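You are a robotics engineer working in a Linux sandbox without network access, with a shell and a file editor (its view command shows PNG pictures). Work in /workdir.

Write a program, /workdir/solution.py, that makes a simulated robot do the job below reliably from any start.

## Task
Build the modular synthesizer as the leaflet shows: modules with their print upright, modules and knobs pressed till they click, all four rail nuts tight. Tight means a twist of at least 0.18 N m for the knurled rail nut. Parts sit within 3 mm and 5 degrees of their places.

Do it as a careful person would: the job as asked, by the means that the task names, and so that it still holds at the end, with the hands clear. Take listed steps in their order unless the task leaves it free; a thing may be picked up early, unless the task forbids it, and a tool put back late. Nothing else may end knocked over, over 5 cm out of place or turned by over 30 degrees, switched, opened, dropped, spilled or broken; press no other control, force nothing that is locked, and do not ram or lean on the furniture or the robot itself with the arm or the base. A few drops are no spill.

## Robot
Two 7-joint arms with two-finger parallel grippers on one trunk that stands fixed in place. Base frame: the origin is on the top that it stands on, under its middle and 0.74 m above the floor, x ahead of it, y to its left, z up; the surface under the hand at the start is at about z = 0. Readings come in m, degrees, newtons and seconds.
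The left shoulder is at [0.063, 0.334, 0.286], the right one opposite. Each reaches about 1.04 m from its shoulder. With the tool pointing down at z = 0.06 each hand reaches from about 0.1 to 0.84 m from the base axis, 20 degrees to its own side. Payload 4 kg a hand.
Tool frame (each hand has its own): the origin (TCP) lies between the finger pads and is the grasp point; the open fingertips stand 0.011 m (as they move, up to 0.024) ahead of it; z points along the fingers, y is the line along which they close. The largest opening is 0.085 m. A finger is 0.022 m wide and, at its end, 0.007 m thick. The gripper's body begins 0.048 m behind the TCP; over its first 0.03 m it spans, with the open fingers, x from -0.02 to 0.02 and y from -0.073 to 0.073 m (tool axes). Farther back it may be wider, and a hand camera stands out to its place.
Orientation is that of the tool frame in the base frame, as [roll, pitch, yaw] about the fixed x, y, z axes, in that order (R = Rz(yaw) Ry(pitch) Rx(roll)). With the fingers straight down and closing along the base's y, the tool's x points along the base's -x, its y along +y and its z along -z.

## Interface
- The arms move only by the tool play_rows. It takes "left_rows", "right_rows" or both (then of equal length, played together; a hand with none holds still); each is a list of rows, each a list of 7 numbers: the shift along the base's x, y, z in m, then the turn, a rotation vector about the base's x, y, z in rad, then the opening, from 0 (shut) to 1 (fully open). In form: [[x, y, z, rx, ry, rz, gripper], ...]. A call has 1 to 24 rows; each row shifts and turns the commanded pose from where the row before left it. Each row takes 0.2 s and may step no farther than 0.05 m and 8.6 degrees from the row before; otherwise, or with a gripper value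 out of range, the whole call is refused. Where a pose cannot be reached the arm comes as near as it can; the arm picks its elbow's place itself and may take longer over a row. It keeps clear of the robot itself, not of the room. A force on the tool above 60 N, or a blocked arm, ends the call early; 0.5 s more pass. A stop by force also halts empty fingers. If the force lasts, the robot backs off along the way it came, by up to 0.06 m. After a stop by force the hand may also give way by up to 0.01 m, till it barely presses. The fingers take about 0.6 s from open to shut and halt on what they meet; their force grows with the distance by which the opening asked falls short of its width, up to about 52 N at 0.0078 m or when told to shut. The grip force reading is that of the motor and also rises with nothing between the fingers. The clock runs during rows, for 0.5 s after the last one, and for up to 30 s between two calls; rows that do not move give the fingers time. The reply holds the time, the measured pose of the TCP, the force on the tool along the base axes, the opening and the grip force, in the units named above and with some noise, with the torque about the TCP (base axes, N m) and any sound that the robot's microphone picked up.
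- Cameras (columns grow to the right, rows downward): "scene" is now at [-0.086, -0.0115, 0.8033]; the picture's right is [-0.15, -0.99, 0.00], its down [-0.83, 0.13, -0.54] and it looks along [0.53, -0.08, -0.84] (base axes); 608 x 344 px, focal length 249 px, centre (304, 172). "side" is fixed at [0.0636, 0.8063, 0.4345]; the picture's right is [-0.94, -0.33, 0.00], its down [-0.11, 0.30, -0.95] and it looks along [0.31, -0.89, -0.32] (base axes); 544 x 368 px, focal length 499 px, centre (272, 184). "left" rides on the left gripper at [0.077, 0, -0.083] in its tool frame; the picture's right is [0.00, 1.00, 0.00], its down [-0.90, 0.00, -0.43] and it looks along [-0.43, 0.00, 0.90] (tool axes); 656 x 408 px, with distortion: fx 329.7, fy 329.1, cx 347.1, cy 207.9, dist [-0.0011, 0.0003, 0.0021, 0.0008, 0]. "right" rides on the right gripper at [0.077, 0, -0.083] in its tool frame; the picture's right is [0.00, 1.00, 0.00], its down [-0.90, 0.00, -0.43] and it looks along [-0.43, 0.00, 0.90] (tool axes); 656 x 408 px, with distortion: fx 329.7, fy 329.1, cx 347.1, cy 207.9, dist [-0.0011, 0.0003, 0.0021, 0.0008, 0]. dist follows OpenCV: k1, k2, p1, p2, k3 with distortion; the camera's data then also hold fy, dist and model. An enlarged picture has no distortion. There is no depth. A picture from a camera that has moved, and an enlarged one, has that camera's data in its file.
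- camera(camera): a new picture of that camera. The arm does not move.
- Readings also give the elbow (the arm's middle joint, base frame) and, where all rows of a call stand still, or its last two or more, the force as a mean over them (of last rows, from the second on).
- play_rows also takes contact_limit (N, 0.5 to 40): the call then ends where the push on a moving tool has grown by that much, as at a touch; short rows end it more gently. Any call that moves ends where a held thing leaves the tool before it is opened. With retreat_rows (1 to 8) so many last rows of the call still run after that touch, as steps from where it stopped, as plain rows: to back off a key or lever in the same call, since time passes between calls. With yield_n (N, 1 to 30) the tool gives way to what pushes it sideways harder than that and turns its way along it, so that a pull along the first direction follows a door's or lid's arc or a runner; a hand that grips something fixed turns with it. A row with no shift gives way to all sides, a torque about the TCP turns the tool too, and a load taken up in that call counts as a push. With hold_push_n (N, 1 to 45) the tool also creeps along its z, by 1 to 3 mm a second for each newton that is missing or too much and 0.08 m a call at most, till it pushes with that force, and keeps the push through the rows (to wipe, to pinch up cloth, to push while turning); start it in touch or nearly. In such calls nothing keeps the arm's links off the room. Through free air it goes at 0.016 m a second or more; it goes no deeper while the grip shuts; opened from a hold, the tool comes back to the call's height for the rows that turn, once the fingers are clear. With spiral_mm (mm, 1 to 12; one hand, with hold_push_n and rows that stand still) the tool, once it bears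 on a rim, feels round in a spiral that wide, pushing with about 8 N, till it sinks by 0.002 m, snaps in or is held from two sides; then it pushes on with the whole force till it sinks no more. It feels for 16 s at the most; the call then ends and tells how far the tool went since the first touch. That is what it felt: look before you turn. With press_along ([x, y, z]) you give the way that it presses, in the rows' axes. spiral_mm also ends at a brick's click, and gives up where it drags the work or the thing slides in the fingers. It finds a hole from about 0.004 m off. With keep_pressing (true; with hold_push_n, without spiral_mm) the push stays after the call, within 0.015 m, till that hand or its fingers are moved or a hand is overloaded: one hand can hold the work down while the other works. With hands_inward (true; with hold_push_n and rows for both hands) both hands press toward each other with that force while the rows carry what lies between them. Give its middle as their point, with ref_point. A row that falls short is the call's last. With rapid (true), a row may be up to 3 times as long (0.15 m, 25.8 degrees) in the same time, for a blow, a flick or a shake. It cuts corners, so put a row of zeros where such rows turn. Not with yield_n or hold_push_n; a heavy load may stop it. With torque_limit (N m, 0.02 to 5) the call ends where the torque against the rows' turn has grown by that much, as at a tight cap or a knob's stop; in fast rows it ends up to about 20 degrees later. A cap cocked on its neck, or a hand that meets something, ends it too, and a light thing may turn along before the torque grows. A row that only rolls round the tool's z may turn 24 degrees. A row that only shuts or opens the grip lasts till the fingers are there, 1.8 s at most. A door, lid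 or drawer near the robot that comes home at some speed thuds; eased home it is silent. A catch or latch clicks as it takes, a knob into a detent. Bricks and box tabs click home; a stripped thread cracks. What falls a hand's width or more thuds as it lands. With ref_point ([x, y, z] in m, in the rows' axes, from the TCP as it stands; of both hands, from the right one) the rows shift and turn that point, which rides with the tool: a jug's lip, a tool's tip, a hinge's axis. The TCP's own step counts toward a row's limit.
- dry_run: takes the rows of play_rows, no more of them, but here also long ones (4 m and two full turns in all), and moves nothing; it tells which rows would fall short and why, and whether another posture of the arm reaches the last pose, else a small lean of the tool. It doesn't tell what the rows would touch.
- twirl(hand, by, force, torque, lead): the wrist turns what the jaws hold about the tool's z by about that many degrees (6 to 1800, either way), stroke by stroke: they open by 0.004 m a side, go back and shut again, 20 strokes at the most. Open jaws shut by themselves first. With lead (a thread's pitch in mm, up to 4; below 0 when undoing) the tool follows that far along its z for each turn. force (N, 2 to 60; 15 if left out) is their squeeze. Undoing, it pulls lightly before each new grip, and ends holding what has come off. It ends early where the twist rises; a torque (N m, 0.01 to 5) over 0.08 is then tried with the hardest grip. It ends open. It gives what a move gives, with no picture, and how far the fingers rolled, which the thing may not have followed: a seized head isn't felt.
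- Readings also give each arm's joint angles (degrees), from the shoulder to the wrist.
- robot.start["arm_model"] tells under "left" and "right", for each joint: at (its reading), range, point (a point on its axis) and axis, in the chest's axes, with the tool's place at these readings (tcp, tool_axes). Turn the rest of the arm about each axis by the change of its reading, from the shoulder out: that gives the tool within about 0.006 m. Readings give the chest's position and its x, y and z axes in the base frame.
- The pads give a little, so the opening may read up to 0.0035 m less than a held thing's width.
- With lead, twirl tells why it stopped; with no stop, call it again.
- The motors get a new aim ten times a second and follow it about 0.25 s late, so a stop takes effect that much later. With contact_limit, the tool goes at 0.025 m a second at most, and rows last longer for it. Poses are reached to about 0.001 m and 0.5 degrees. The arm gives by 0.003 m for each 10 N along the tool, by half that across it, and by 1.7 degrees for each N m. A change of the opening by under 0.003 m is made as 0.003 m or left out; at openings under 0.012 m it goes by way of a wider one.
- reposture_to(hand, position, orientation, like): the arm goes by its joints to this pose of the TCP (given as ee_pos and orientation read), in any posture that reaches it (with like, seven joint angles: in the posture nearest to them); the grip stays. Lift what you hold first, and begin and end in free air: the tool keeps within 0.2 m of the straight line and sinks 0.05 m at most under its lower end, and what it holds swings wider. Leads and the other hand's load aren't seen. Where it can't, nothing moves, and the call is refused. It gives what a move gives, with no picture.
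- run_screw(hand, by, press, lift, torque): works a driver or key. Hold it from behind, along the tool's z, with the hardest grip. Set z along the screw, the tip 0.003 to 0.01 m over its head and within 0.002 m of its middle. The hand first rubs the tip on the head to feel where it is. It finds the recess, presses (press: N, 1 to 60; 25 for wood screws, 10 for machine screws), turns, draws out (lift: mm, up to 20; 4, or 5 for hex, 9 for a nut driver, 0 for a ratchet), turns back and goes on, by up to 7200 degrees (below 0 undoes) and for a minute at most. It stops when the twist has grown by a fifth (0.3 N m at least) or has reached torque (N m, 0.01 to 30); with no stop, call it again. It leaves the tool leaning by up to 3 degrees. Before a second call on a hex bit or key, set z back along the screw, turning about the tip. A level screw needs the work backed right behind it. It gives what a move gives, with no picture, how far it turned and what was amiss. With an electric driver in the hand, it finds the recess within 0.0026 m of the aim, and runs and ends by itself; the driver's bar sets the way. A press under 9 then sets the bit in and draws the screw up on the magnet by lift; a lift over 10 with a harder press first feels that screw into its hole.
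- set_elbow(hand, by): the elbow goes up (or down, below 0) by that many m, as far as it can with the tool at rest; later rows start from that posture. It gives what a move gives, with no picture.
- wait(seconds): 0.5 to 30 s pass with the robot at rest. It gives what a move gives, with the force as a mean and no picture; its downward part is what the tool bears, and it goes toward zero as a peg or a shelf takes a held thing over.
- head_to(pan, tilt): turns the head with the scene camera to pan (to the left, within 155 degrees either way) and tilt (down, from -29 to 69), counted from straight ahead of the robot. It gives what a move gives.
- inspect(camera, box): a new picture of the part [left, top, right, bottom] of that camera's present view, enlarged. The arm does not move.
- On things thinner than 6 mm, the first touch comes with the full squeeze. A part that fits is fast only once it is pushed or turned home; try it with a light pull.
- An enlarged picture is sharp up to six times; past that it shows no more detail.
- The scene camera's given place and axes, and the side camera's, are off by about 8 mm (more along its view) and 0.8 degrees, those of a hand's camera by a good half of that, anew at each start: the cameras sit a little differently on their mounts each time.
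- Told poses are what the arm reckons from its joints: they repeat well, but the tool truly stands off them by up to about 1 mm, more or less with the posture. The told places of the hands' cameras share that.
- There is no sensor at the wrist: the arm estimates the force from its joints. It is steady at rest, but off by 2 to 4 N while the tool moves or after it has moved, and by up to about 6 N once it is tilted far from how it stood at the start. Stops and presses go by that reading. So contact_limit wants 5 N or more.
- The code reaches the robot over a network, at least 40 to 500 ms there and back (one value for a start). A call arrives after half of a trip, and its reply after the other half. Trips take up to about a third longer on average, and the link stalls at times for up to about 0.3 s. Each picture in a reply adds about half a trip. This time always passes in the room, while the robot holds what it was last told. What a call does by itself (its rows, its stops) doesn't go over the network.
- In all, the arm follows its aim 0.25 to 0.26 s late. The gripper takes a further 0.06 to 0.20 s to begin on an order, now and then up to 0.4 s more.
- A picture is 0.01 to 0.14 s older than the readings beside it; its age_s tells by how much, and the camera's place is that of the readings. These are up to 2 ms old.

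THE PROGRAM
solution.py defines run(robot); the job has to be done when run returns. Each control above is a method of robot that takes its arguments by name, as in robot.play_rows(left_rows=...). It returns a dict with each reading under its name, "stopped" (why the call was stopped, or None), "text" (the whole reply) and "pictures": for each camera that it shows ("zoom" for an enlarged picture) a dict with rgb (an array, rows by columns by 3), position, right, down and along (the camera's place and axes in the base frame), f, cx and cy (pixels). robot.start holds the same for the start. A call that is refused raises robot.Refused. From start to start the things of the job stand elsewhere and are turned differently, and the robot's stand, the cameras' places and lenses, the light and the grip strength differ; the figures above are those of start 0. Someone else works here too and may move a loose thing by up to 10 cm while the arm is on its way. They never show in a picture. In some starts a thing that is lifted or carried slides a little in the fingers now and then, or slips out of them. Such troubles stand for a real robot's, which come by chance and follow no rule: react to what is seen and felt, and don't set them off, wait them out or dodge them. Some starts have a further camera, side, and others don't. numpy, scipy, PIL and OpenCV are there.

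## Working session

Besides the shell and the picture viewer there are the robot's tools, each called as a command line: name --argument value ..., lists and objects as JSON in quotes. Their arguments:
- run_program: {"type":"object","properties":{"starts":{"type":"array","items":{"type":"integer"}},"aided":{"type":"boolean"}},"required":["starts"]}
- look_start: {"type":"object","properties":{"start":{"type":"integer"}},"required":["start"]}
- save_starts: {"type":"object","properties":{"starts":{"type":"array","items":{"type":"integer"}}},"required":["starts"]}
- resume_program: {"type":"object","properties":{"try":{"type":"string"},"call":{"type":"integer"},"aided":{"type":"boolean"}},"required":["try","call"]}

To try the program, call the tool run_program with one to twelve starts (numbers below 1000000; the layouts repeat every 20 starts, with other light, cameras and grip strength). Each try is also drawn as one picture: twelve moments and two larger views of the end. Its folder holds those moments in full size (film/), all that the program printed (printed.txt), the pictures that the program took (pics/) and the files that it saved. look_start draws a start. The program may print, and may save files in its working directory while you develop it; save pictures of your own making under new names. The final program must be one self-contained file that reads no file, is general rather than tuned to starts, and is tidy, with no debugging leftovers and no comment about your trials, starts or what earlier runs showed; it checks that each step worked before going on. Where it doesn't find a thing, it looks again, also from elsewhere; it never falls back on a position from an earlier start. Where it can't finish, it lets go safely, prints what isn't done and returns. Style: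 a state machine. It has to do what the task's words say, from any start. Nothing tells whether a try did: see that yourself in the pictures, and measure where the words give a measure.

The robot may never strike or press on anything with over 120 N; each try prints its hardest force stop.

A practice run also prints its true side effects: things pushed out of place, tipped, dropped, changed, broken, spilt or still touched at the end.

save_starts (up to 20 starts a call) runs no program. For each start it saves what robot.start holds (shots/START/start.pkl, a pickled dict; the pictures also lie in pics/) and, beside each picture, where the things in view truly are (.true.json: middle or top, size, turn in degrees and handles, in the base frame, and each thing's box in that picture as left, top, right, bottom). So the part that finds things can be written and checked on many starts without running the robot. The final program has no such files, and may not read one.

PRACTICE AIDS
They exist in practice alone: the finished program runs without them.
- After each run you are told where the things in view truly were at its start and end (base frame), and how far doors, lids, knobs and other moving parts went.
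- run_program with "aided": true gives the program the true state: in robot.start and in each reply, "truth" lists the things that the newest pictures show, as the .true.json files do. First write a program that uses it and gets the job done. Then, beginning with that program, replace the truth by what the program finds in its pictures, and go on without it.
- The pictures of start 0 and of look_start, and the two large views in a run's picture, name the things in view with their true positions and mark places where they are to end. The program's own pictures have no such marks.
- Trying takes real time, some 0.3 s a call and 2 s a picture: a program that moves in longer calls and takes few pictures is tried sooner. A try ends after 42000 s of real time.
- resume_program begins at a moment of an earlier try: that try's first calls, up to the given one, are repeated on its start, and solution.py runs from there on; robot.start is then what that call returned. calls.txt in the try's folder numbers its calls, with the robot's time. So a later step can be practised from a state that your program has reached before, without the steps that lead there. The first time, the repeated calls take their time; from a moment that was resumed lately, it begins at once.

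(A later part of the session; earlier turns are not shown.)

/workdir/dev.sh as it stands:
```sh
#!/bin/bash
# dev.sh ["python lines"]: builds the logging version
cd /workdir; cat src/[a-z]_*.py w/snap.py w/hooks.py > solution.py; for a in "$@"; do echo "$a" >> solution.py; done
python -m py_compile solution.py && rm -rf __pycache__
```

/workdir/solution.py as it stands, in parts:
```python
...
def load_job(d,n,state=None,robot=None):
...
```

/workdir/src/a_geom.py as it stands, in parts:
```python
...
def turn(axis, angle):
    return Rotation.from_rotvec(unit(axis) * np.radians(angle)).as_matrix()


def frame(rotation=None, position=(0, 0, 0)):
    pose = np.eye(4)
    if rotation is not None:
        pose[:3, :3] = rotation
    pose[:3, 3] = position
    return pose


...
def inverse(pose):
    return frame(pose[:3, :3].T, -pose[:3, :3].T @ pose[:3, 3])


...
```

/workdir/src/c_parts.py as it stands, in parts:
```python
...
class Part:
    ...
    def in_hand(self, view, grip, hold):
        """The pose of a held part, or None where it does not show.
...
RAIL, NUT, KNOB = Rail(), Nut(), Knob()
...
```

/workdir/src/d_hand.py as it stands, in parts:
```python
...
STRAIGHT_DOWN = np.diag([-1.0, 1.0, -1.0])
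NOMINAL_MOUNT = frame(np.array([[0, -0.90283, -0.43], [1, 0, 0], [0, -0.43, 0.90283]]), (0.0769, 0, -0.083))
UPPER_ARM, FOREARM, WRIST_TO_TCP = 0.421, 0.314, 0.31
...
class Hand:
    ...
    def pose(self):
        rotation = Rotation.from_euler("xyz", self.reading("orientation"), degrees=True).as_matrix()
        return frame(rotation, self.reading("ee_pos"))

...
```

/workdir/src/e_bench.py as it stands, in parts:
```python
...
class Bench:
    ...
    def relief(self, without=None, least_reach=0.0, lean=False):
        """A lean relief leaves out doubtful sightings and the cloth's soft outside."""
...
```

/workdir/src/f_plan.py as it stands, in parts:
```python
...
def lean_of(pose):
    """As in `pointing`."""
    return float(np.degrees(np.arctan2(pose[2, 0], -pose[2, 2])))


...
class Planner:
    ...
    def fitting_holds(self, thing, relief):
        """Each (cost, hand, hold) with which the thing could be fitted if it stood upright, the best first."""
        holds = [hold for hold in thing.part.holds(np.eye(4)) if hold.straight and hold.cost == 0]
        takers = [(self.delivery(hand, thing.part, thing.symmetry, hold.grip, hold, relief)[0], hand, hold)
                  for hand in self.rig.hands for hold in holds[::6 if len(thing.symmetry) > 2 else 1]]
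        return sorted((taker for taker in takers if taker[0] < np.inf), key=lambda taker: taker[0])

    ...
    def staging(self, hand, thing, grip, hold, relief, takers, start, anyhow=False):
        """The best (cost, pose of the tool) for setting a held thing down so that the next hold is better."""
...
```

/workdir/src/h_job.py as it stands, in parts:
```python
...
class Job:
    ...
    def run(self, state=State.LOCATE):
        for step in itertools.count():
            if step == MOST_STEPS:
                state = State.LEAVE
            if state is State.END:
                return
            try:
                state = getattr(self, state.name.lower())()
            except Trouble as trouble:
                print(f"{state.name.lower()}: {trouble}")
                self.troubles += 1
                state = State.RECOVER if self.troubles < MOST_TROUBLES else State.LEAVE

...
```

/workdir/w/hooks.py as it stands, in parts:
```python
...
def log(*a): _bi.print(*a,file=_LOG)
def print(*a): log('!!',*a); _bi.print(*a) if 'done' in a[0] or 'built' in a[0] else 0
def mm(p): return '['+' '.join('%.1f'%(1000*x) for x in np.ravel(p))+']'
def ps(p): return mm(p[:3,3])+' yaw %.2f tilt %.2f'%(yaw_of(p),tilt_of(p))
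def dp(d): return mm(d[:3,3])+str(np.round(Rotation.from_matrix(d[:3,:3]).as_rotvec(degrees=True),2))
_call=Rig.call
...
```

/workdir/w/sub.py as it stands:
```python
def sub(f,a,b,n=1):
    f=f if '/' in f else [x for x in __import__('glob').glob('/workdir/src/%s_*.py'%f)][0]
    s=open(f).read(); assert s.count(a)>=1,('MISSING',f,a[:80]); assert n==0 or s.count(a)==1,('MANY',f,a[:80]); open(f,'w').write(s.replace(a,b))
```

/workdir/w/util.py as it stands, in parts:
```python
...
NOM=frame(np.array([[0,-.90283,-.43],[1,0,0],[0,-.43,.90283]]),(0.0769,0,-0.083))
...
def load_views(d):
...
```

View /workdir/w/a.png

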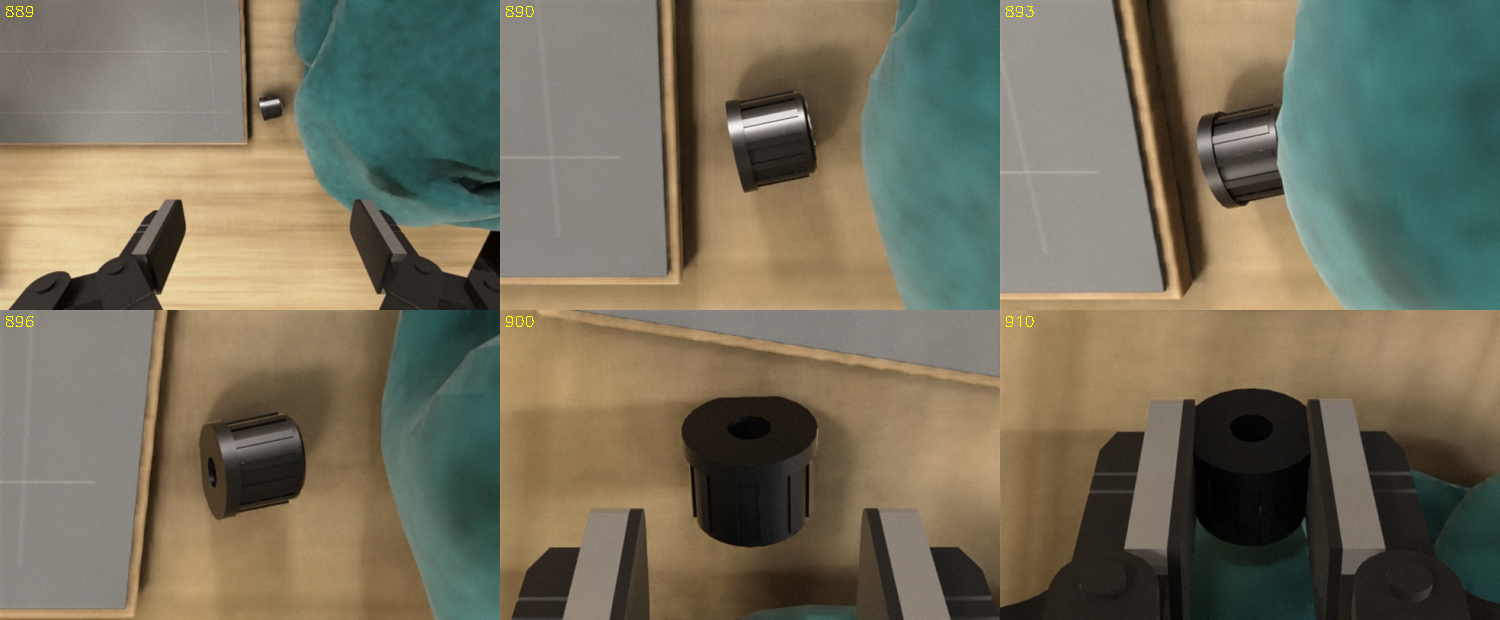

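```bash
cd /workdir; grep -n 'acos\|arccos\|arcsin\|asin\|next(' src/*.py | cut -c1-190; n=$(grep -n 'rail did not go' runs/028_start83/log.txt | cut -d: -f1); sed -n "$((n-22)),$((n+20))p" runs/028_start83/log.txt | cut -c1-220
```

```text
src/a_geom.py:38:    return float(np.degrees(np.arccos(np.clip(unit(a) @ unit(b), -1, 1))))
src/c_parts.py:319:                    outward = turn(Z, heading(eye) + side * np.degrees(np.arccos(radius / np.hypot(*eye[:2]))))[:, 0]
src/d_hand.py:176:        at_shoulder = math.acos(np.clip((span ** 2 + UPPER_ARM ** 2 - FOREARM ** 2) / (2 * span * UPPER_ARM), -1, 1))
src/d_hand.py:177:        lift = math.acos(way[2] / span) - at_shoulder
src/d_hand.py:178:        fold = math.acos(np.clip((span ** 2 - UPPER_ARM ** 2 - FOREARM ** 2) / (2 * UPPER_ARM * FOREARM), -1, 1))
src/d_hand.py:180:        roll, bend, spin = math.atan2(hand[1, 2], hand[0, 2]), math.acos(hand[2, 2]), math.atan2(-hand[2, 1], hand[2, 0])
src/e_bench.py:232:            old = next((thing for thing in unseen if thing.covers(new.middle)), None)
src/f_plan.py:150:        tool = next(pose @ hold.grip for hold in holds if -30 < lean_of(pose @ hold.grip) < 0)
src/h_job.py:68:        way = next((way for way in self.planner.routes(hand, pose, self.load(), most_twist) if hand.can_follow(way)), None)
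src/h_job.py:163:        self.place = next((place for place in self.case.places if place.filled and not place.fast), None)
src/h_job.py:205:        hand = next((hand for hand, pose in stations[:8] if self.try_travel(hand, pose)), None)
src/h_job.py:252:        plan = next(filter(None, (self.planner.grasp(self.thing, tight, lean) for tight, lean in modes)), None)
CHECK [310 t443 real 682] 
    refine case v312 [348.7 148.6 11.0] yaw -90.36 tilt 0.29 moved [-0.0 0.3 0.0] yaw 0.05 share 0.93 doubt 0.10 
    shows_fitted v313 lower rail True [0.0 -0.3 -0.0][-0.   -0.    0.09] share 0.98 
CHOOSE [313 t444 real 685] l elbow 0.70 j[ 67  10  49 135 -12  38 -98]
FIND [313 t444 real 685] clamp rail [524.8 148.1 22.0]
   [316 t449.6] l set_e0 {} p[470.0 142.3 225.0] o[179.9, -15.1, 9.8] F[-0.3, -0.7, 0.6] w0.0223  [array([ 54,  17,  30, 106,   0,  46, -36], dtype=int32)]
    take_in v318 cl0.9(524,149) ra1.0(579,-126) kn1.1(362,-103) ra0.6(212,735) kn1.0(335,-68) kn0.9(366,-277) kn0.9(193,-10) kn0.9(264,-257) kn1.0(245,-159) kn0.8(198,-157) kn0.7(209,-100) ra1.0(497,-311) ra0.9(553,-277)
    measure v[319] clamp rail [524.3 148.2 11.0] yaw 90.46 tilt 0.00 share 1.00 
PLAN [319 t451 real 693] 
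    grasp left cost 0.7 direct True lean -0 yaw -90 
APPROACH [319 t451 real 693] 
   [322 t457.7] l set_e0 {} p[524.9 222.9 67.7] o[-180.0, 0.2, 90.4] F[0.7, 0.4, -0.2] w0.0853  [array([ 27,  40,  23,  99, -22,  44, -83], dtype=int32)]
    refine v324 moved [0.0 0.3 -0.0] yaw 0.07 share 1.00 
GRASP [324 t459 real 700] 
   [330 t468.5] l play_8 {'contact_limit': 10} p[524.0 222.0 37.5] o[-180.0, 0.2, 90.4] F[-1.8, -0.8, 0.4] w0.026  
ALIGN [333 t473 real 722] 
   [336 t475.9] l set_e0 {} p[409.7 222.2 122.7] o[-179.6, 0.1, 89.7] F[0.7, 1.0, -0.1] w0.0149  [array([ 37,  24,  27, 117, -16,  42, -89], dtype=int32)]
    in_hand v337 [0.2 0.0 0.0][ 0.   -0.    0.04] 
    refine case v338 [349.1 149.2 11.4] yaw -90.47 tilt 0.24 moved [0.4 0.5 0.4] yaw -0.11 share 0.92 doubt 0.18 
SEAT [338 t476 real 729] upper rail offsets [-0.4 0.0 0.8 -1.0 0.0 -1.1]
   [347 t490.3] l play_11 {'contact_limit': 6} p[410.5 221.6 89.9] o[-179.9, 0.4, 89.3] F[0.2, -0.3, 5.7] w0.0149 stopped in row 10 (left hand): TOUCH 
   [348 t493.5] l play_12 {'hold_push_n': 7} p[410.4 221.8 88.7] o[180.0, -0.8, 89.6] F[2.2, -1.2, 2.8] w0.0149  
!! seat: the clamp rail did not go into its place
RECOVER [348 t494 real 761] 
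ALIGN [349 t495 real 764] 
   [352 t497.6] l set_e0 {} p[410.2 221.2 123.9] o[-179.9, -0.3, 89.4] F[0.7, -0.4, -1.1] w0.0149  [array([ 38,  24,  27, 117, -16,  42, -89], dtype=int32)]
    in_hand v353 [0.8 -0.0 0.9][-0.   -4.87  0.03] 
    refine case v354 [349.1 149.2 11.3] yaw -90.52 tilt 0.34 moved [0.0 0.0 -0.0] yaw -0.06 share 0.96 doubt 0.18 
   [357 t501.7] l set_e0 {} p[411.1 219.5 124.3] o[-180.0, -5.1, 89.8] F[0.3, -1.3, 0.4] w0.0149  [array([  34,   24,   17,  115,   -3,   42, -105], dtype=int32)]
    in_hand v358 [-0.0 -0.0 0.0][-0.    0.    0.03] 
    refine case v359 [349.0 149.0 11.0] yaw -90.49 tilt 0.39 moved [-0.1 -0.2 -0.4] yaw 0.03 share 0.97 doubt 0.17 
SEAT [359 t502 real 775] upper rail offsets [1.6 0.4 1.2 0.7 0.4 -0.1]
   [368 t515.7] l play_11 {'contact_limit': 6} p[409.9 219.0 84.8] o[-179.9, -4.8, 89.8] F[0.1, -0.8, 2.4] w0.0149  
   [369 t518.7] l play_12 {'hold_push_n': 7} p[410.0 218.9 83.3] o[-179.9, -5.1, 89.8] F[-1.6, -1.0, 5.6] w0.0149  
RELEASE [369 t519 real 805] offsets [0.5 -0.2 -0.8 -0.5 -0.2 -2.1]
   [370 t520.0] l play_4 {'hold_push_n': 3} p[409.9 218.8 83.3] o[-179.9, -5.2, 89.8] F[-1.0, -0.6, 3.4] w0.0149  
CHECK [371 t522 real 816] 
    refine case v373 [349.0 149.0 11.0] yaw -90.49 tilt 0.42 moved [0.0 -0.0 0.1] yaw 0.00 share 0.92 doubt 0.15 
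    shows_fitted v374 upper rail True [0.5 -0.3 -0.0][0.   0.   0.13] share 0.91 
CHOOSE [374 t523 real 818] l elbow 0.67 j[  35   22   19  114   -3   46 -105]
FIND [374 t523 real 818] rail nut [579.8 -126.9 20.0]
    take_in v378 ra1.0(579,-126) kn1.1(362,-103) ra0.6(212,735) kn1.0(335,-68) kn0.9(366,-277) kn0.9(193,-10) kn0.9(264,-257) kn1.0(245,-159) kn0.8(198,-157) kn0.7(209,-100) ra1.0(503,-301) ra0.9(557,-276) ra0.9(526,-149
    measure v[379] rail nut [580.5 -129.5 11.0] yaw 0.00 tilt 0.00 share 0.73 
```

```bash
cd /workdir; cat src/e_bench.py src/g_calib.py
```

```text
# ---------------------------------------------------------------- what stands on the table

MAT_HALF, MAT_GREY = (0.18, 0.45), (0.1768, 0.4465)
MAT_SURROUNDS, TABLE_HALF = 0.17, 0.71
CLOTH_HEIGHT, RACK_HEIGHT, NEXT_TABLE_HEIGHT = 0.11, 1.2, 0.22
LEAFLET_HALF, LEAFLET_HEIGHT, LEAFLET_LEAN, LEAFLET_GAP = 0.21, 0.3, 26, 0.02


class Relief:
    """A map of the height of things, to keep the tool clear of them."""

    CELL, CORNER, SHAPE = 0.002, np.array([-0.3, -1.2]), (650, 1200)

    def __init__(self, blocks, ground):
        height = np.zeros(self.SHAPE, np.float32)
        for corners in sorted((block.surface(1.0) for block in blocks), key=lambda points: points[:, 2].max()):
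            cells = np.rint((corners[:, :2] - self.CORNER) / self.CELL).astype(np.int32)
            cv2.fillConvexPoly(height, cv2.convexHull(cells[:, ::-1]), float(corners[:, 2].max()))
        self.maps = {0: np.maximum(height, ground)}

    @classmethod
    def cells(cls):
        return cls.CORNER + np.stack(np.indices(cls.SHAPE), axis=-1) * cls.CELL

    def height(self, points, margin=0):
        """The greatest height within so many cells of each point."""
        if margin not in self.maps:
            disc = cv2.getStructuringElement(cv2.MORPH_ELLIPSE, (2 * margin + 1,) * 2)
            self.maps[margin] = cv2.dilate(self.maps[0], disc)
        index = np.clip(np.rint((points[..., :2] - self.CORNER) / self.CELL).astype(int), 0, np.array(self.SHAPE) - 1)
        return self.maps[margin][index[..., 0], index[..., 1]]

    def gap(self, points, margin=0, floor=0.0):
        return float(np.min(points[..., 2] - np.maximum(self.height(points, margin), floor)))

    def hides(self, eye, points, margin=0):
        line_of_sight = points[..., None, :] + (eye - points)[..., None, :] * np.linspace(0, 0.9, 90)[:, None]
        return np.any(self.height(line_of_sight, margin) > line_of_sight[..., 2] + 0.002, axis=-1)


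class Thing:
    """A loose part; the score tells how sure its sighting is.

    It keeps the camera places that showed it poorly, and the (hand, pose) with which it was tried.
    """

    def __init__(self, part, pose, score):
        self.part, self.pose, self.score = part, pose, score
        self.symmetry = part.symmetry
        self.failures = self.stagings = 0
        self.fitted_at = None
        self.poor_eyes, self.tried = [], []

    @property
    def middle(self):
        return apply(self.pose, self.part.middle)

    def blocks(self):
        return [block.moved(self.pose) for block in self.part.blocks]

    def outline(self):
        return apply(self.pose, self.part.shape(0.05))

    def covers(self, point):
        return min(block.distance(point) for block in self.blocks()) < 0.004

    def hides(self, eye, point):
        return any(block.hides(eye, point[None])[0] for block in self.blocks())


def mat_edges(eye):
    return rectangle(-MAT_GREY[0], MAT_GREY[0], -MAT_GREY[1], MAT_GREY[1], 0, -WOOD, 0.008)


def leaflet_edges(eye):
    end, up = LEAFLET_HALF * Y, 0.2 * turn(Y, LEAFLET_LEAN) @ Z
    return line(end, end + up, Y, ANY, 0.005) + line(-end, up - end, -Y, ANY, 0.005) + line(-end, end, -X, ANY, 0.02)


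def cloth_mask(view):
    """Above zero where a picture shows the blue-green cloth, below zero where it shows something else."""
    red, green, blue = np.moveaxis(cv2.GaussianBlur(view.rgb, (0, 0), 1), 2, 0)
    cloth = (np.minimum(green, blue) - red > 0.12 * green + 0.01) & (np.abs(green - blue) < 0.3 * np.maximum(green, blue))
    cloth = cv2.morphologyEx(np.uint8(cloth), cv2.MORPH_OPEN, np.ones((5, 5), np.uint8))
    return np.float32(cv2.morphologyEx(cloth, cv2.MORPH_CLOSE, np.ones((21, 21), np.uint8))) - 0.5


class Bench:
    """What is known of the table: the mat, the case, the loose parts and what else is in the way."""

    def __init__(self, shoulders):
        self.case = Case()
        self.mat = np.eye(4)
        self.loose = []
        self.mistaken = []
        self.columns = [Drum(0.055, 0, 0.35, flat(x, y)) for x, y in [(0, 0)] + [s[:2] for s in shoulders]]
        self.ground = self.cloth = np.zeros(Relief.SHAPE, np.float32)

    def place_mat(self, pose, views=()):
        """Sets the mat, the leaflet behind it, the next table on its left, the cloth and the clothes rack on its right."""
        self.mat = pose
        cells = Relief.cells()
        local = apply(inverse(pose), np.dstack([cells, 0 * cells[..., 0]]))
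        middle, half = self.leaflet_span(views)
        behind = local[..., 0] - MAT_HALF[0] - LEAFLET_GAP + 0.004
        leaflet = np.clip(behind / np.tan(np.radians(LEAFLET_LEAN - 3)), 0, LEAFLET_HEIGHT)
        leaflet *= (np.abs(local[..., 1] - middle) < half) & (behind < 0.25)
        mat = MAT_TOP * np.all(np.abs(local[..., :2]) < MAT_HALF, axis=-1)
        beside = RACK_HEIGHT * (local[..., 1] < -TABLE_HALF) + NEXT_TABLE_HEIGHT * (local[..., 1] > TABLE_HALF)
        self.ground = np.float32(np.maximum.reduce([leaflet, mat, beside]))
        cloth = self.carve(cells[::2, ::2], views) * (np.abs(local[::2, ::2, 1]) > MAT_HALF[1])
        self.cloth = np.float32(cloth.repeat(2, axis=0).repeat(2, axis=1))

    def leaflet_span(self, views):
        """The leaflet's middle along the mat and half its width, with more room where it does not show well."""
        guesses = [self.mat @ flat(MAT_HALF[0] + LEAFLET_GAP, y, -MAT_TOP) for y in np.arange(-0.12, 0.121, 0.015)]
        fit = max((fit_pose(views, leaflet_edges, guess, (0.003, 0.01, 0, 0, 1, 1), (), (0.01, 0.005, 0.003))
                   for guess in guesses), key=lambda fit: fit.share)
        if fit.share < 0.55:
            return 0.0, LEAFLET_HALF + 0.08
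        return apply(inverse(self.mat), fit.pose[:3, 3])[1], LEAFLET_HALF + 0.005

    @staticmethod
    def carve(cells, views):
        """The height up to which every picture of a place shows cloth there."""
        height = np.zeros(cells.shape[:2])
        masks = [cloth_mask(view) for view in views]
        for z in np.arange(0.01, CLOTH_HEIGHT + 0.001, 0.01) if views else ():
            points = np.dstack([cells, np.full(cells.shape[:2], z)])
            votes = np.array([view.sample(view.project(points), mask) for view, mask in zip(views, masks)])
            maybe = votes.max(axis=0) > 0
            votes = votes[:, maybe] * np.array([view.sees(points[maybe]) for view in views])
            maybe[maybe] = (votes.max(axis=0) > 0) & (votes.min(axis=0) >= 0)
            height[ndimage.binary_opening(maybe, iterations=3)] = z
        return height

    def fit_mat(self, views):
        blockers = self.case.blocks()
        pose = search_pose(views, mat_edges, self.mat, 0.13, 0, blockers)
        pose = search_pose(views, mat_edges, pose, 0.012, 2, blockers)
        fit = fit_pose(views, mat_edges, pose, (0.005, 0.005, 0, 0, 0, 1), blockers, (0.005, 0.003))
        if fit.share < 0.25:
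            raise Trouble("the mat's edges were not seen")
        self.place_mat(fit.pose, views)

    def relief(self, without=None, least_reach=0.0, lean=False):
        """A lean relief leaves out doubtful sightings and the cloth's soft outside."""
        blocks = self.columns + self.case.blocks()
        for thing in self.loose:
            if thing is not without and thing.part.reach > least_reach and thing.score > (0.7 if lean else 0.3):
                blocks += thing.blocks()
        cloth = cv2.erode(self.cloth, np.ones((13, 13), np.uint8)) * 0.8 if lean else self.cloth
        return Relief(blocks, np.maximum(self.ground, cloth))

    def beyond_mat(self, point):
        return float(np.max(np.abs(apply(inverse(self.mat), point)[:2]) - MAT_HALF))

    def over_case(self, point, margin=0.0):
        x, y, _ = np.abs(apply(inverse(self.case.pose), point))
        return x < self.case.half_length + margin and y < self.case.half_width + margin

    def floors(self, point):
        """The heights on which a part near that point may rest."""
        beyond = self.beyond_mat(point)
        floors = [z for z, there in ((0.0, beyond > -0.02), (MAT_TOP, beyond < 0.02)) if there]
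        if self.over_case(point, 0.01):
            floors = floors * (not self.over_case(point, -0.015)) + [MAT_TOP + DECK]
        return floors

    def things(self, part):
        return [thing for thing in self.loose if thing.part is part]

    def blockers(self, without=None):
        return self.case.blocks() + [b for thing in self.loose if thing is not without for b in thing.blocks()]

    def take_out(self, thing):
        """Notes that a thing is in the hand; doubtful ones on the case are forgotten where they would be too many."""
        self.loose.remove(thing)
        others = sorted(self.things(thing.part), key=lambda other: -other.score)
        for other in others[len(self.case.open_places(thing.part)) - 1:]:
            if self.over_case(other.middle):
                self.loose.remove(other)

    def doubt(self, thing, eye):
        """Notes that a close look did not show the thing; the second time it counts as something else."""
        thing.poor_eyes.append(eye)
        thing.score = min(thing.score, 1.0) * 0.7
        if len(thing.poor_eyes) >= 2 + (thing.stagings > 0):
            self.loose.remove(thing)
            self.mistaken.append(thing)

    def take_in(self, view, astray=False):
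        """Brings the loose parts up to date with a picture; astray also looks on top of the case, and for a fallen one."""
        centre = view.on_plane(np.array([view.width, view.height]) / 2, MAT_TOP)[:2]
        radius = min(1.1 * (view.eye[2] - MAT_TOP), 0.42)
        parts = list(dict.fromkeys(place.part for place in self.case.open_places()))
        for part in parts:
            screen = self.relief(least_reach=part.reach * 1.001 if part.reach < 0.05 else 1.0)
            found, sightings = [], part.sightings(view, centre, radius)
            if part is parts[0] and (astray or any(tilt_of(thing.pose) > 45 for thing in self.things(part))):
                sightings += part.fallen(view, centre, radius)
            for score, pose in sightings:
                middle = apply(pose, part.middle)
                floor = self.floors(middle)[0] if len(self.floors(middle)) == 1 else MAT_TOP
                if floor < MAT_TOP:
                    pose = shifted(pose, (middle - view.eye) * (floor - MAT_TOP) / (middle - view.eye)[2])
                if self.beyond_mat(middle) < MAT_SURROUNDS and not screen.hides(view.eye, apply(pose, part.middle), 1):
                    found.append(Thing(part, pose, score * (0.8 if self.beyond_mat(middle) > 0.07 else 1)))
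            if astray:
                found += self.strays(view, part)
            self.merge(part, found, view, screen, 1 + astray)

    def strays(self, view, part):
        """Parts that lie on top of the case, out of their places."""
        fitted = [Thing(place.part, self.case.pose @ place.pose, 0) for place in self.case.places
                  if place.filled and (place.part is part or place.part.lying_height)]
        floor = MAT_TOP + min(DECK, self.case.open_places(part)[0].pose[2, 3] + 0.012)
        found = [Thing(part, pose, 0.8 * score) for score, pose in part.sightings(view, self.case.pose[:2, 3], 0.18, floor)]
        return [thing for thing in found if self.over_case(thing.middle)
                and not any(other.covers(thing.middle) or other.hides(view.eye, thing.middle) for other in fitted)]

    def merge(self, part, found, view, screen, spare):
        """Matches sightings with known things, and keeps as many as may be there and some to spare."""
        unseen, seen = self.things(part), []
        for new in sorted(found, key=lambda thing: -thing.score):
            if any(other.covers(new.middle) for other in seen + self.mistaken if other.part is part):
                continue
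            if part is KNOB and any(nut.covers(new.middle) for nut in self.things(NUT)):
                continue
            old = next((thing for thing in unseen if thing.covers(new.middle)), None)
            if old is None:
                self.loose.append(new)
            else:
                unseen.remove(old)
                has_moved = np.linalg.norm((new.middle - old.middle)[:2]) > 0.02 and view.sees(new.outline()).all()
                if has_moved or (old.score <= 1.5 and new.score > 0.9 * old.score):
                    old.pose = new.pose
                old.score = new.score if has_moved else max(old.score, new.score)
            seen.append(old or new)
        for thing in unseen:
            if view.sees(thing.middle + circle(0, 0, 0, 0.03, ANY, 8).points).all() and not screen.hides(view.eye, thing.middle, 4):
                thing.score = min(thing.score, 1.0) * 0.6
        room = len(self.case.open_places(part)) + spare
        for thing in sorted(self.things(part), key=lambda thing: -thing.score)[room:]:
            self.loose.remove(thing)


# ---------------------------------------------------------------- the cameras' mounts

def sight_empty_case(view, case, first):
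    """The case's pose in a picture of a camera whose mount is only roughly known."""
    guesses = case.spot(view, case.pose[:2, 3], 0.15) if first else [case.pose]
    fits = [Fit(case.pose)]
    for guess in guesses:
        pose = search_pose([view], case.edges, guess, 0.008 if first else 0.016, 3, rise=0.02 if first else 0.004)
        fits.append(fit_pose([view], case.edges, pose, (0.01, 0.01, 0.01, 1.5, 1.5, 3), reaches=(0.003, 0.002, 0.001)))
    return max(fits, key=lambda fit: fit.share)


def solve_mount(case, sightings):
    """The camera's true place on the hand and the case's pose, from the case as seen in several pictures."""
    traces = [(view, traces_for([view], case.edges, pose, 0.001)[0]) for view, pose in sightings]
    peaks = [trace.peaks() for _, trace in traces]
    start = on_mat(sightings[0][1])
    slack = np.concatenate([[0.008] * 3, [0.015] * 3, [0.02, 0.02, 0.0003, 0.001, 0.001, 0.05],
                            ([0.0002] * 3 + [0.0006] * 3) * len(sightings)])

    def misses(change):
        parts = (change * slack).reshape(-1, 6)
        mount, placed = NOMINAL_MOUNT @ nudge(parts[0]), start @ nudge(parts[1])
        return np.concatenate([
            (trace.offset_of(view.project(apply(placed, trace.edges.points), view.tool @ mount @ nudge(play)))
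             - offsets)[found] for (view, trace), (offsets, found), play in zip(traces, peaks, parts[2:])])

    change = np.zeros(len(slack))
    for width in (30, 2, 0.7):
        change = least_squares(lambda c: np.concatenate([robust(misses(c), width), 0.7 * c]), change, max_nfev=12).x
    if np.abs(change[12:]).max() > 6:
        raise Trouble("the pictures of the case disagree")
    parts = (change * slack).reshape(-1, 6)
    return NOMINAL_MOUNT @ nudge(parts[0]), on_mat(start @ nudge(parts[1]))


def on_mat(pose):
    return flat(pose[0, 3], pose[1, 3], MAT_TOP, yaw_of(pose))
```

```bash
cd /workdir; cat > w/e.py <<'E'
from sub import sub
sub('d','''NOMINAL_MOUNT = frame(np.array([[0, -0.90283, -0.43], [1, 0, 0], [0, -0.43, 0.90283]]), (0.0769, 0, -0.083))''',
'''NOMINAL_MOUNT = frame(turn(Y, -25.4676) @ turn(Z, 90), (0.0769, 0, -0.083))''')
sub('d','''        lift = math.acos(way[2] / span) - at_shoulder
''','''        lift = math.atan2(math.hypot(*way[:2]), way[2]) - at_shoulder
''')
sub('d','''        roll, bend, spin = math.atan2(hand[1, 2], hand[0, 2]), math.acos(hand[2, 2]), math.atan2(-hand[2, 1], hand[2, 0])
''','''        roll, spin = math.atan2(hand[1, 2], hand[0, 2]), math.atan2(-hand[2, 1], hand[2, 0])
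        bend = math.atan2(math.hypot(*hand[:2, 2]), hand[2, 2])
''')
sub('f','''        tool = next(pose @ hold.grip for hold in holds if -30 < lean_of(pose @ hold.grip) < 0)
''','''        tool = min((pose @ hold.grip for hold in holds), key=lambda tool: abs(lean_of(tool) + 22))
''')
sub('h','''            except Trouble as trouble:
                print(f"{state.name.lower()}: {trouble}")''','''            except Exception as trouble:  # whatever went wrong, the hand has to be got clear
                print(f"{state.name.lower()}: {trouble}")''')
sub('h','''        except Trouble as trouble:
            print(f"leave: {trouble}")''','''        except Exception as trouble:
            print(f"leave: {trouble}")''')
sub('/workdir/w/hooks.py','''def print(*a): log('!!',*a); ''','''def print(*a):
    log('!!',*a)
    if _sys.exc_info()[0] not in (None,Trouble): log('!! UNEXPECTED',_tb.format_exc()); _bi.print('UNEXPECTED',*a)
    ''')
E
cd w && python e.py; cd ..; python - <<'E'
exec(open('w/util.py').read())
print(np.abs(NOMINAL_MOUNT-NOM).max())
job,st,n=load_job('runs/028_start86',909,'STAGE')
V=load_views('runs/028_start86')
p=KNOB.in_hand(V[910],job.grip,job.hold); g=inverse(p)@V[910].tool
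rel=job.bench.relief(); takers=job.planner.fitting_holds(job.thing,rel)
print(job.planner.staging(job.hand,job.thing,g,job.hold,rel,takers,job.hand.pose[:3,3]))
E
cat src/b_view.py
```

```text
1.4116854735179984e-06
(np.float64(13.760001335921288), array([[ 0.8605,  0.5   , -0.0974,  0.2638],
       [ 0.4968, -0.866 , -0.0562, -0.6476],
       [-0.1125,  0.    , -0.9937,  0.0416],
       [ 0.    ,  0.    ,  0.    ,  1.    ]]))

# ---------------------------------------------------------------- pictures


class View:
    """One picture with the place of its camera and the blocks that hide things from it."""

    def __init__(self, picture, pose, blockers=()):
        self.rgb = picture["rgb"].astype(np.float32) / 255
        self.height, self.width = self.rgb.shape[:2]
        self.focal = np.array([picture["f"], picture.get("fy", picture["f"])], float)
        self.centre = np.array([picture["cx"], picture["cy"]], float) - 0.5
        self.pose = pose
        self.blockers = list(blockers)

    @property
    def eye(self):
        return self.pose[:3, 3]

    def project(self, points, pose=None):
        local = apply(inverse(self.pose if pose is None else pose), points)
        return local[..., :2] / np.maximum(local[..., 2:], 1e-3) * self.focal + self.centre

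    def ray(self, pixels):
        slope = (np.asarray(pixels, float) - self.centre) / self.focal
        return unit(np.concatenate([slope, np.ones_like(slope[..., :1])], axis=-1) @ self.pose[:3, :3].T)

    def on_plane(self, pixels, z):
        ray = self.ray(pixels)
        return self.eye + ray * (z - self.eye[2]) / np.minimum(ray[..., 2:], -1e-3)

    def scale(self, point):
        """Pixels for each metre at that point."""
        return self.focal[0] / max((np.asarray(point) - self.eye) @ self.pose[:3, 2], 1e-3)

    def sees(self, points, blockers=(), margin=2):
        pixels = self.project(points)
        seen = np.all((pixels > margin) & (pixels < np.array([self.width, self.height]) - 1 - margin), axis=-1)
        for box in itertools.chain(self.blockers, blockers):
            seen &= ~box.hides(self.eye, points)
        return seen

    def sample(self, pixels, image=None):
        image = self.rgb if image is None else image
        pixels = np.asarray(pixels, np.float32)
        rows = pixels.reshape(-1, pixels.shape[-2], 2)
        values = cv2.remap(image, rows, None, cv2.INTER_LINEAR, borderMode=cv2.BORDER_REPLICATE)
        return values.reshape(pixels.shape[:-1] + image.shape[2:])

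    def colours(self, points):
        return self.sample(self.project(points))


def sharp_edges(view, pixels, reach, bins):
    """For each of some directions across an edge, how clear an edge lies within reach of these pixels."""
    light = np.log(cv2.GaussianBlur(view.rgb, (0, 0), 1.2) + 0.1)
    right, down = (cv2.Sobel(light, -1, dx, 1 - dx, scale=1 / 8) for dx in (1, 0))
    maps = []
    for angle in np.arange(bins) * np.pi / bins:
        cos, sin = np.float32(np.cos(angle)), np.float32(np.sin(angle))
        strength = np.maximum(np.abs(cos * right + sin * down) - 2 * np.abs(cos * down - sin * right), 0).max(axis=2)
        maps.append(view.sample(pixels, cv2.dilate(strength / (strength + 0.025), np.ones((int(2 * reach) | 1,) * 2))))
    return np.array(maps)


BRIGHT = np.array([1.0, 1.0, 1.0]) / 3
DARK = -BRIGHT
ANY = np.zeros(3)


class Edges:
    """Points on the edges of a part, each with its direction, its way out and the tint that lies inside."""

    def __init__(self, points=(), along=(), outward=(), tint=()):
        self.points, self.along, self.outward, self.tint = (
            np.asarray(a, float).reshape(-1, 3) for a in (points, along, outward, tint))

    def __len__(self):
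        return len(self.points)

    def __add__(self, other):
        return Edges(*(np.vstack([getattr(self, k), getattr(other, k)])
                       for k in ("points", "along", "outward", "tint")))

    def __getitem__(self, keep):
        return Edges(self.points[keep], self.along[keep], self.outward[keep], self.tint[keep])

    def moved(self, pose):
        rotation = pose[:3, :3].T
        return Edges(apply(pose, self.points), self.along @ rotation, self.outward @ rotation, self.tint)


def line(a, b, outward, tint, spacing=0.003):
    a, b = np.array(a, float), np.array(b, float)
    count = max(6, int(np.linalg.norm(b - a) / spacing))
    points = a + np.linspace(0.08, 0.92, count)[:, None] * (b - a)
    return Edges(points, [unit(b - a)] * count, [outward] * count, [tint] * count)


def circle(x, y, z, radius, tint, count=16):
    angles = np.arange(count) * 2 * np.pi / count
    outward = np.stack([np.cos(angles), np.sin(angles), 0 * angles], axis=1)
    return Edges(np.array([x, y, z]) + radius * outward, np.cross(Z, outward), outward, [tint] * count)


def rectangle(x0, x1, y0, y1, z, tint, spacing=0.003):
    return (line((x0, y0, z), (x1, y0, z), -Y, tint, spacing) + line((x0, y1, z), (x1, y1, z), Y, tint, spacing)
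            + line((x0, y0, z), (x0, y1, z), -X, tint, spacing) + line((x1, y0, z), (x1, y1, z), X, tint, spacing))


def silhouette(box, eye, tint, spacing=0.004):
    """The edges of a box that part a face which the eye sees from one which it does not."""
    edges, ends = Edges(), (box.low, box.high)
    for along, sides in itertools.product(range(3), itertools.product((0, 1), repeat=2)):
        across = [axis for axis in range(3) if axis != along]
        a, b, outward = box.low.copy(), box.high.copy(), np.zeros(3)
        for axis, side in zip(across, sides):
            a[axis] = b[axis] = ends[side][axis]
            outward[axis] = 2 * side - 1
        if np.prod(((eye - a) * outward)[across]) < 0:
            edges += line(a, b, outward, tint, spacing)
    return edges


class Trace:
    """How much a picture looks like each of some edges, along short lines across them."""

    STEP = 0.5

    def __init__(self, view, edges, pose, reach):
        self.view, self.edges = view, edges
        placed = edges.moved(pose)
        self.base = view.project(placed.points)
        along = unit(view.project(placed.points + 1e-4 * placed.along) - self.base)
        normal = along[:, ::-1] * [1, -1]
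        side = np.sum(normal * (view.project(placed.points + 1e-4 * placed.outward) - self.base), axis=1)
        self.normal = normal * np.where(side < 0, -1, 1)[:, None]
        self.scale = view.scale(placed.points.mean(axis=0))
        count = int(max(reach * self.scale, 2.5) / self.STEP) + 3
        self.offsets = np.arange(-count, count + 1) * self.STEP
        across = self.base[:, None] + self.offsets[None, :, None] * self.normal[:, None]
        colours = np.mean([view.sample(across + k * along[:, None]) for k in (-1.5, -0.5, 0.5, 1.5)], axis=0)
        fall = -ndimage.gaussian_filter1d(colours, 1.6, axis=1, order=1, mode="nearest") / self.STEP
        plain = ~edges.tint.any(axis=1)
        strength = np.einsum("nkc,nc->nk", fall, edges.tint)
        strength[plain] = np.linalg.norm(fall[plain], axis=2) / np.sqrt(3)
        light = ndimage.uniform_filter1d(colours.mean(axis=2), 35, axis=1, mode="nearest")
        self.strength = np.maximum(strength, 0) / (light + 0.2)

    def offset_of(self, pixels):
        return np.sum((pixels - self.base) * self.normal, axis=-1)

    def support(self, offsets, step):
        """The summed likeness where the edges would lie at these offsets (one row for each guess)."""
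        wide = ndimage.maximum_filter1d(self.strength, max(5, int(step * self.scale / self.STEP) | 1), axis=1)
        likeness = np.pad(wide / (wide + 0.08), ((0, 0), (1, 1)))
        index = np.clip(np.rint((offsets - self.offsets[0]) / self.STEP).astype(int) + 1, 0, len(self.offsets) + 1)
        return likeness[np.arange(len(self.edges)), index].sum(axis=-1)

    def peaks(self):
        """The offset of the best edge on each line, and whether there is one."""
        inner = self.strength[:, 1:-1]
        is_peak = (inner >= self.strength[:, :-2]) & (inner > self.strength[:, 2:])
        nearness = 1 - 0.5 * (self.offsets[1:-1] / self.offsets[-1]) ** 2
        index = np.argmax(inner * is_peak * nearness, axis=1)
        rows = np.arange(len(index))
        before, top, after = (self.strength[rows, index + k] for k in range(3))
        found = is_peak[rows, index] & (top > 0.02)
        part = 0.5 * (before - after) / np.minimum(before - 2 * top + after, -1e-9)
        return self.offsets[index + 1] + self.STEP * np.clip(part, -1, 1), found


def traces_for(views, model, pose, reach, blockers=()):
    """Traces of the edges that each view shows of a model: a function from the eye's place to edges."""
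    traces = []
    for view in views:
        edges = model(apply(inverse(pose), view.eye))
        edges = edges[view.sees(apply(pose, edges.points), blockers, margin=5)]
        if len(edges) >= 6:
            traces.append(Trace(view, edges, pose, reach))
    return traces


def search_pose(views, model, pose, reach, swing, blockers=(), rise=0.0):
    """The shift (up to reach, and rise in height) and turn (up to swing) that lays a model best on the pictures."""
    sight = pose[:3, 3] - views[0].eye
    radius = np.linalg.norm(model(apply(inverse(pose), views[0].eye)).points[:, :2], axis=1).max()
    step = max(reach / 14, 1.5 / views[0].scale(pose[:3, 3]))
    shifts = np.arange(-int(reach / step), int(reach / step) + 1) * step
    angles = np.linspace(-swing, swing, 2 * int(np.ceil(np.radians(swing) * radius / step / 1.5)) + 1)
    guesses = np.stack(np.meshgrid(shifts, shifts, angles), axis=-1).reshape(-1, 3)

    def moved(start, guess):
        return frame(turn(Z, guess[2]) @ start[:3, :3], start[:3, 3] + [guess[0], guess[1], 0])

    best = (-1.0, pose)
    for height in np.linspace(-rise, rise, 2 * int(np.ceil(rise / 0.004)) + 1):
        start = shifted(pose, sight * height / sight[2])
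        support, count = np.zeros(len(guesses)), 0
        for trace in traces_for(views, model, start, 1.3 * reach + np.radians(swing) * radius, blockers):
            slopes = [trace.offset_of(trace.view.project(apply(moved(start, small), trace.edges.points))) / small.sum()
                      for small in np.diag([1e-4, 1e-4, 0.05])]
            support += trace.support(guesses @ np.array(slopes), step)
            count += len(trace.edges)
        support = support / max(count, 1) - 0.02 * np.hypot(*guesses.T[:2]) / reach - 0.01 * np.abs(guesses[:, 2]) / (swing + 1e-6)
        if count and support.max() > best[0]:
            best = (support.max(), moved(start, guesses[np.argmax(support)]))
    return best[1]


class Fit:
    """A fitted pose, the share of the expected edges that were found there, and how far it may be off."""

    def __init__(self, pose, share=0.0, doubt=np.inf):
        self.pose, self.share, self.doubt = pose, share, doubt


def robust(misses, width):
    return misses / (1 + (misses / width) ** 2) ** 0.45


def fit_pose(views, model, pose, slack, blockers=(), reaches=(0.002, 0.001, 0.0006)):
    """Moves a model till its edges lie on those of the pictures.

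    slack: how far the pose may give along and about its own axes (three lengths, three angles).
    """
    slack = np.maximum(np.concatenate([slack[:3], np.radians(slack[3:])]), 1e-7)
    change = np.zeros(6)
    for reach in reaches:
        traces = traces_for(views, model, pose @ nudge(change * slack), reach, blockers)
        if not traces:
            return Fit(pose)
        peaks = [trace.peaks() for trace in traces]

        def misses(change):
            placed = pose @ nudge(change * slack)
            return np.concatenate([(t.offset_of(t.view.project(apply(placed, t.edges.points))) - offsets)[found]
                                   for t, (offsets, found) in zip(traces, peaks)])

        width = max(0.7, 0.3 * reach * traces[0].scale)
        result = least_squares(lambda c: np.concatenate([robust(misses(c), width), c]), change, max_nfev=25)
        change = result.x
    close = np.abs(misses(change)) < max(1.2, 0.0003 * traces[0].scale)
    spread = np.sqrt(np.diag(np.linalg.inv(result.jac.T @ result.jac))) * slack
    return Fit(pose @ nudge(change * slack), close.sum() / sum(len(t.edges) for t in traces), spread[:2].max())


def fit_about(views, model, pose, pivot, slack, blockers=(), reaches=(0.003, 0.002, 0.001, 0.0006)):
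    """As fit_pose, with the slack along and about the axes of another frame."""
    local = inverse(pivot) @ pose
    fit = fit_pose(views, lambda eye: model(apply(inverse(local), eye)).moved(local), pivot, slack, blockers, reaches)
    return Fit(fit.pose @ local, fit.share, fit.doubt)


def paint(patches, cell):
    """A picture of coloured rectangles with the frame's origin in its middle; rows run along y."""
    half = np.ceil(np.abs(np.array([p[:4] for p in patches])).max(axis=0)[[1, 3]] / cell - 0.5).astype(int)
    fine = 4
    x, y = np.meshgrid(*[((np.arange((2 * h + 1) * fine) + 0.5) / fine - h - 0.5) * cell for h in half])
    image = np.zeros(x.shape + np.shape(patches[0][4]), np.float32) + np.float32(patches[0][4])
    for x0, x1, y0, y1, colour in patches:
        image[(x >= x0) & (x <= x1) & (y >= y0) & (y <= y1)] = colour
    return cv2.resize(image, tuple(2 * half + 1), interpolation=cv2.INTER_AREA)


def match_patches(view, image, patches, z, centre, radius, cell, yaws, count=3):
    """The best places in an image of the view for a pattern that lies level at height z: (score, x, y, yaw)."""
    pattern = paint(patches, cell)
    half = np.array(pattern.shape[1::-1]) // 2
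    blur = 0.4 * cell * view.scale((*centre, z))
    image = cv2.GaussianBlur(image, (0, 0), max(blur, 0.3))
    steps = int(radius / cell)
    x, y = np.meshgrid(*[np.arange(-steps - h, steps + h + 1) * cell for h in half])
    grid = np.stack([x, y, 0 * x], axis=-1)
    inner = grid[half[1]:-half[1], half[0]:-half[0]]
    found = []
    for yaw in yaws:
        pose = flat(*centre, z, yaw)
        level = view.sample(view.project(apply(pose, grid)), image)
        level[::2] += 0.01  # a blank stretch would match any pattern
        scores = cv2.matchTemplate(level, pattern, cv2.TM_CCOEFF_NORMED)
        peaks = (scores == ndimage.maximum_filter(scores, 7)) & (scores > 0.25)
        places = apply(pose, inner[peaks])
        keep = view.sees(places)
        found += [(float(s), p[0], p[1], yaw) for s, p in zip(scores[peaks][keep], places[keep])]
    best = []
    for guess in sorted(found, reverse=True):
        if all(np.hypot(guess[1] - b[1], guess[2] - b[2]) > 0.03 for b in best):
            best.append(guess)
        if len(best) == count:
            break
    return best
```

View /workdir/runs/028_start75/film.png

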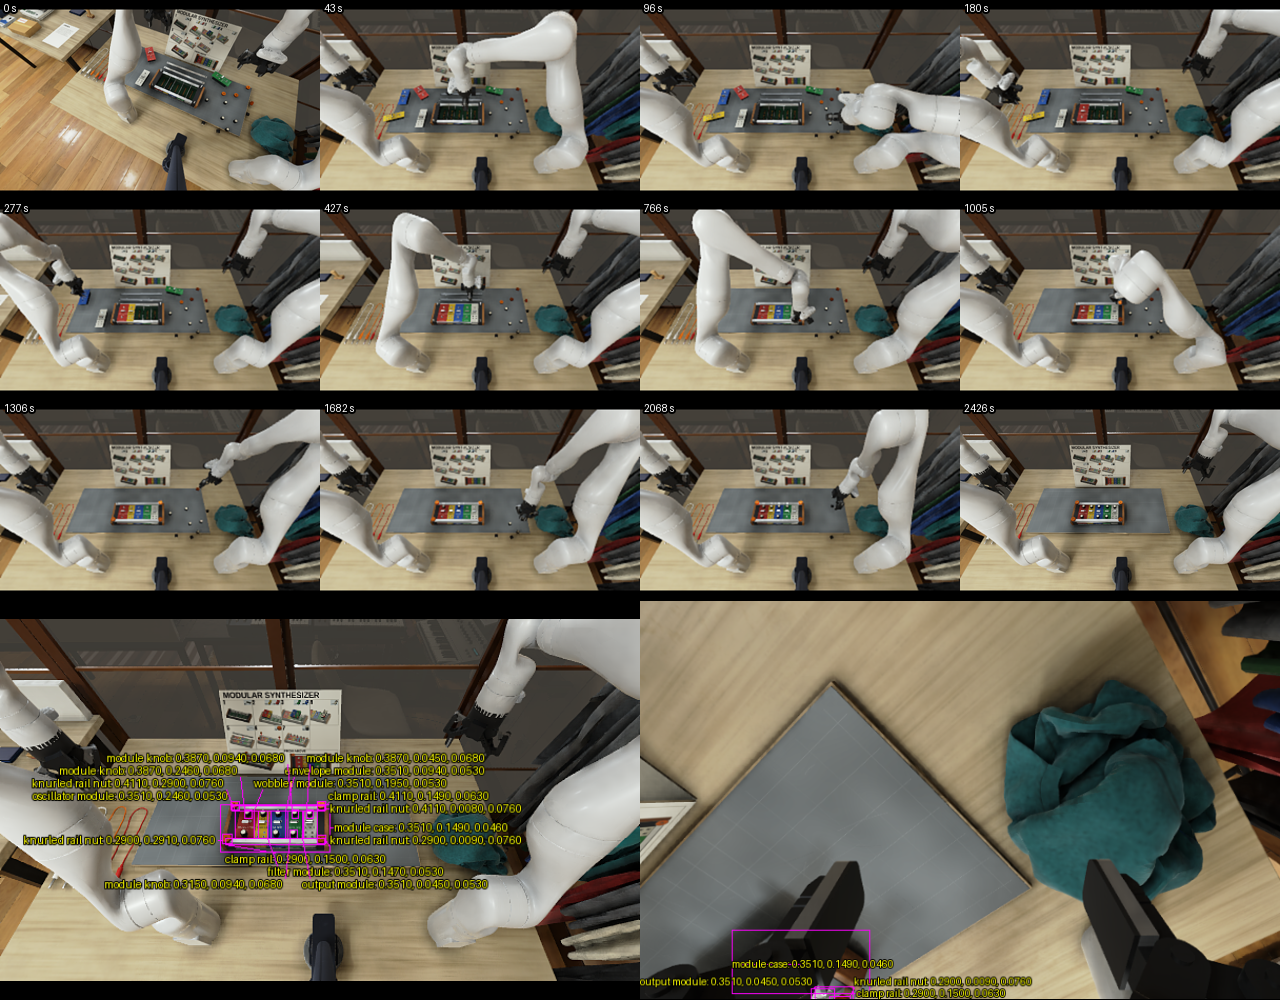

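```bash
cd /workdir; cp -r src bak/src8; ls runs/028_start75/film | head -20; for s in 75 81; do grep -n -A9 'left the tool; the c\|no longer held' runs/028_start$s/log.txt | grep -e '!!' -e measure -e FIND -e SEARCH | cut -c1-150; done; ./dev.sh "STOP=lambda job,st: _time.time()-_T0>12000 or job.troubles>25"
```

```text
00_0s.png
01_43s.png
02_96s.png
03_180s.png
04_277s.png
05_427s.png
06_766s.png
07_1005s.png
08_1306s.png
09_1682s.png
10_2068s.png
11_2426s.png
88:!! grasp: the filter module was not lifted: stopped in row 5 (left hand): the held thing left the tool; the commanded pose is now the measured one
92-FIND [179 t263 real 407] filter module [488.4 550.8 39.0]
94-    measure v[183] filter module [487.3 550.1 11.0] yaw 94.65 tilt 0.00 share 1.00 
624:!! stage: the knob is no longer held
628-FIND [951 t2097 real 3852] knob [491.2 -130.4 17.0]
630-    measure v[955] knob [494.4 -134.6 20.4] yaw 41.05 tilt 94.10 share 0.86 
631-    measure v[955, 958] knob [494.5 -134.6 20.1] yaw 40.91 tilt 88.97 share 0.77 (3.0s)
156:!! align: the right hand was stopped: stopped in row 4 (right hand): the held thing left the tool; the commanded pose is now the measured one
160-FIND [269 t410 real 617] output module [321.3 132.5 39.0]
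162-    measure v[273] output module [320.5 131.4 11.0] yaw -91.01 tilt 0.00 share 0.96 
220:!! align: the right hand was stopped: stopped in row 4 (right hand): the held thing left the tool; the commanded pose is now the measured one
225-FIND [363 t549 real 818] clamp rail [515.0 -124.7 22.0]
227-    measure v[367] clamp rail [517.1 -127.7 11.0] yaw 92.04 tilt 0.00 share 1.00 
```

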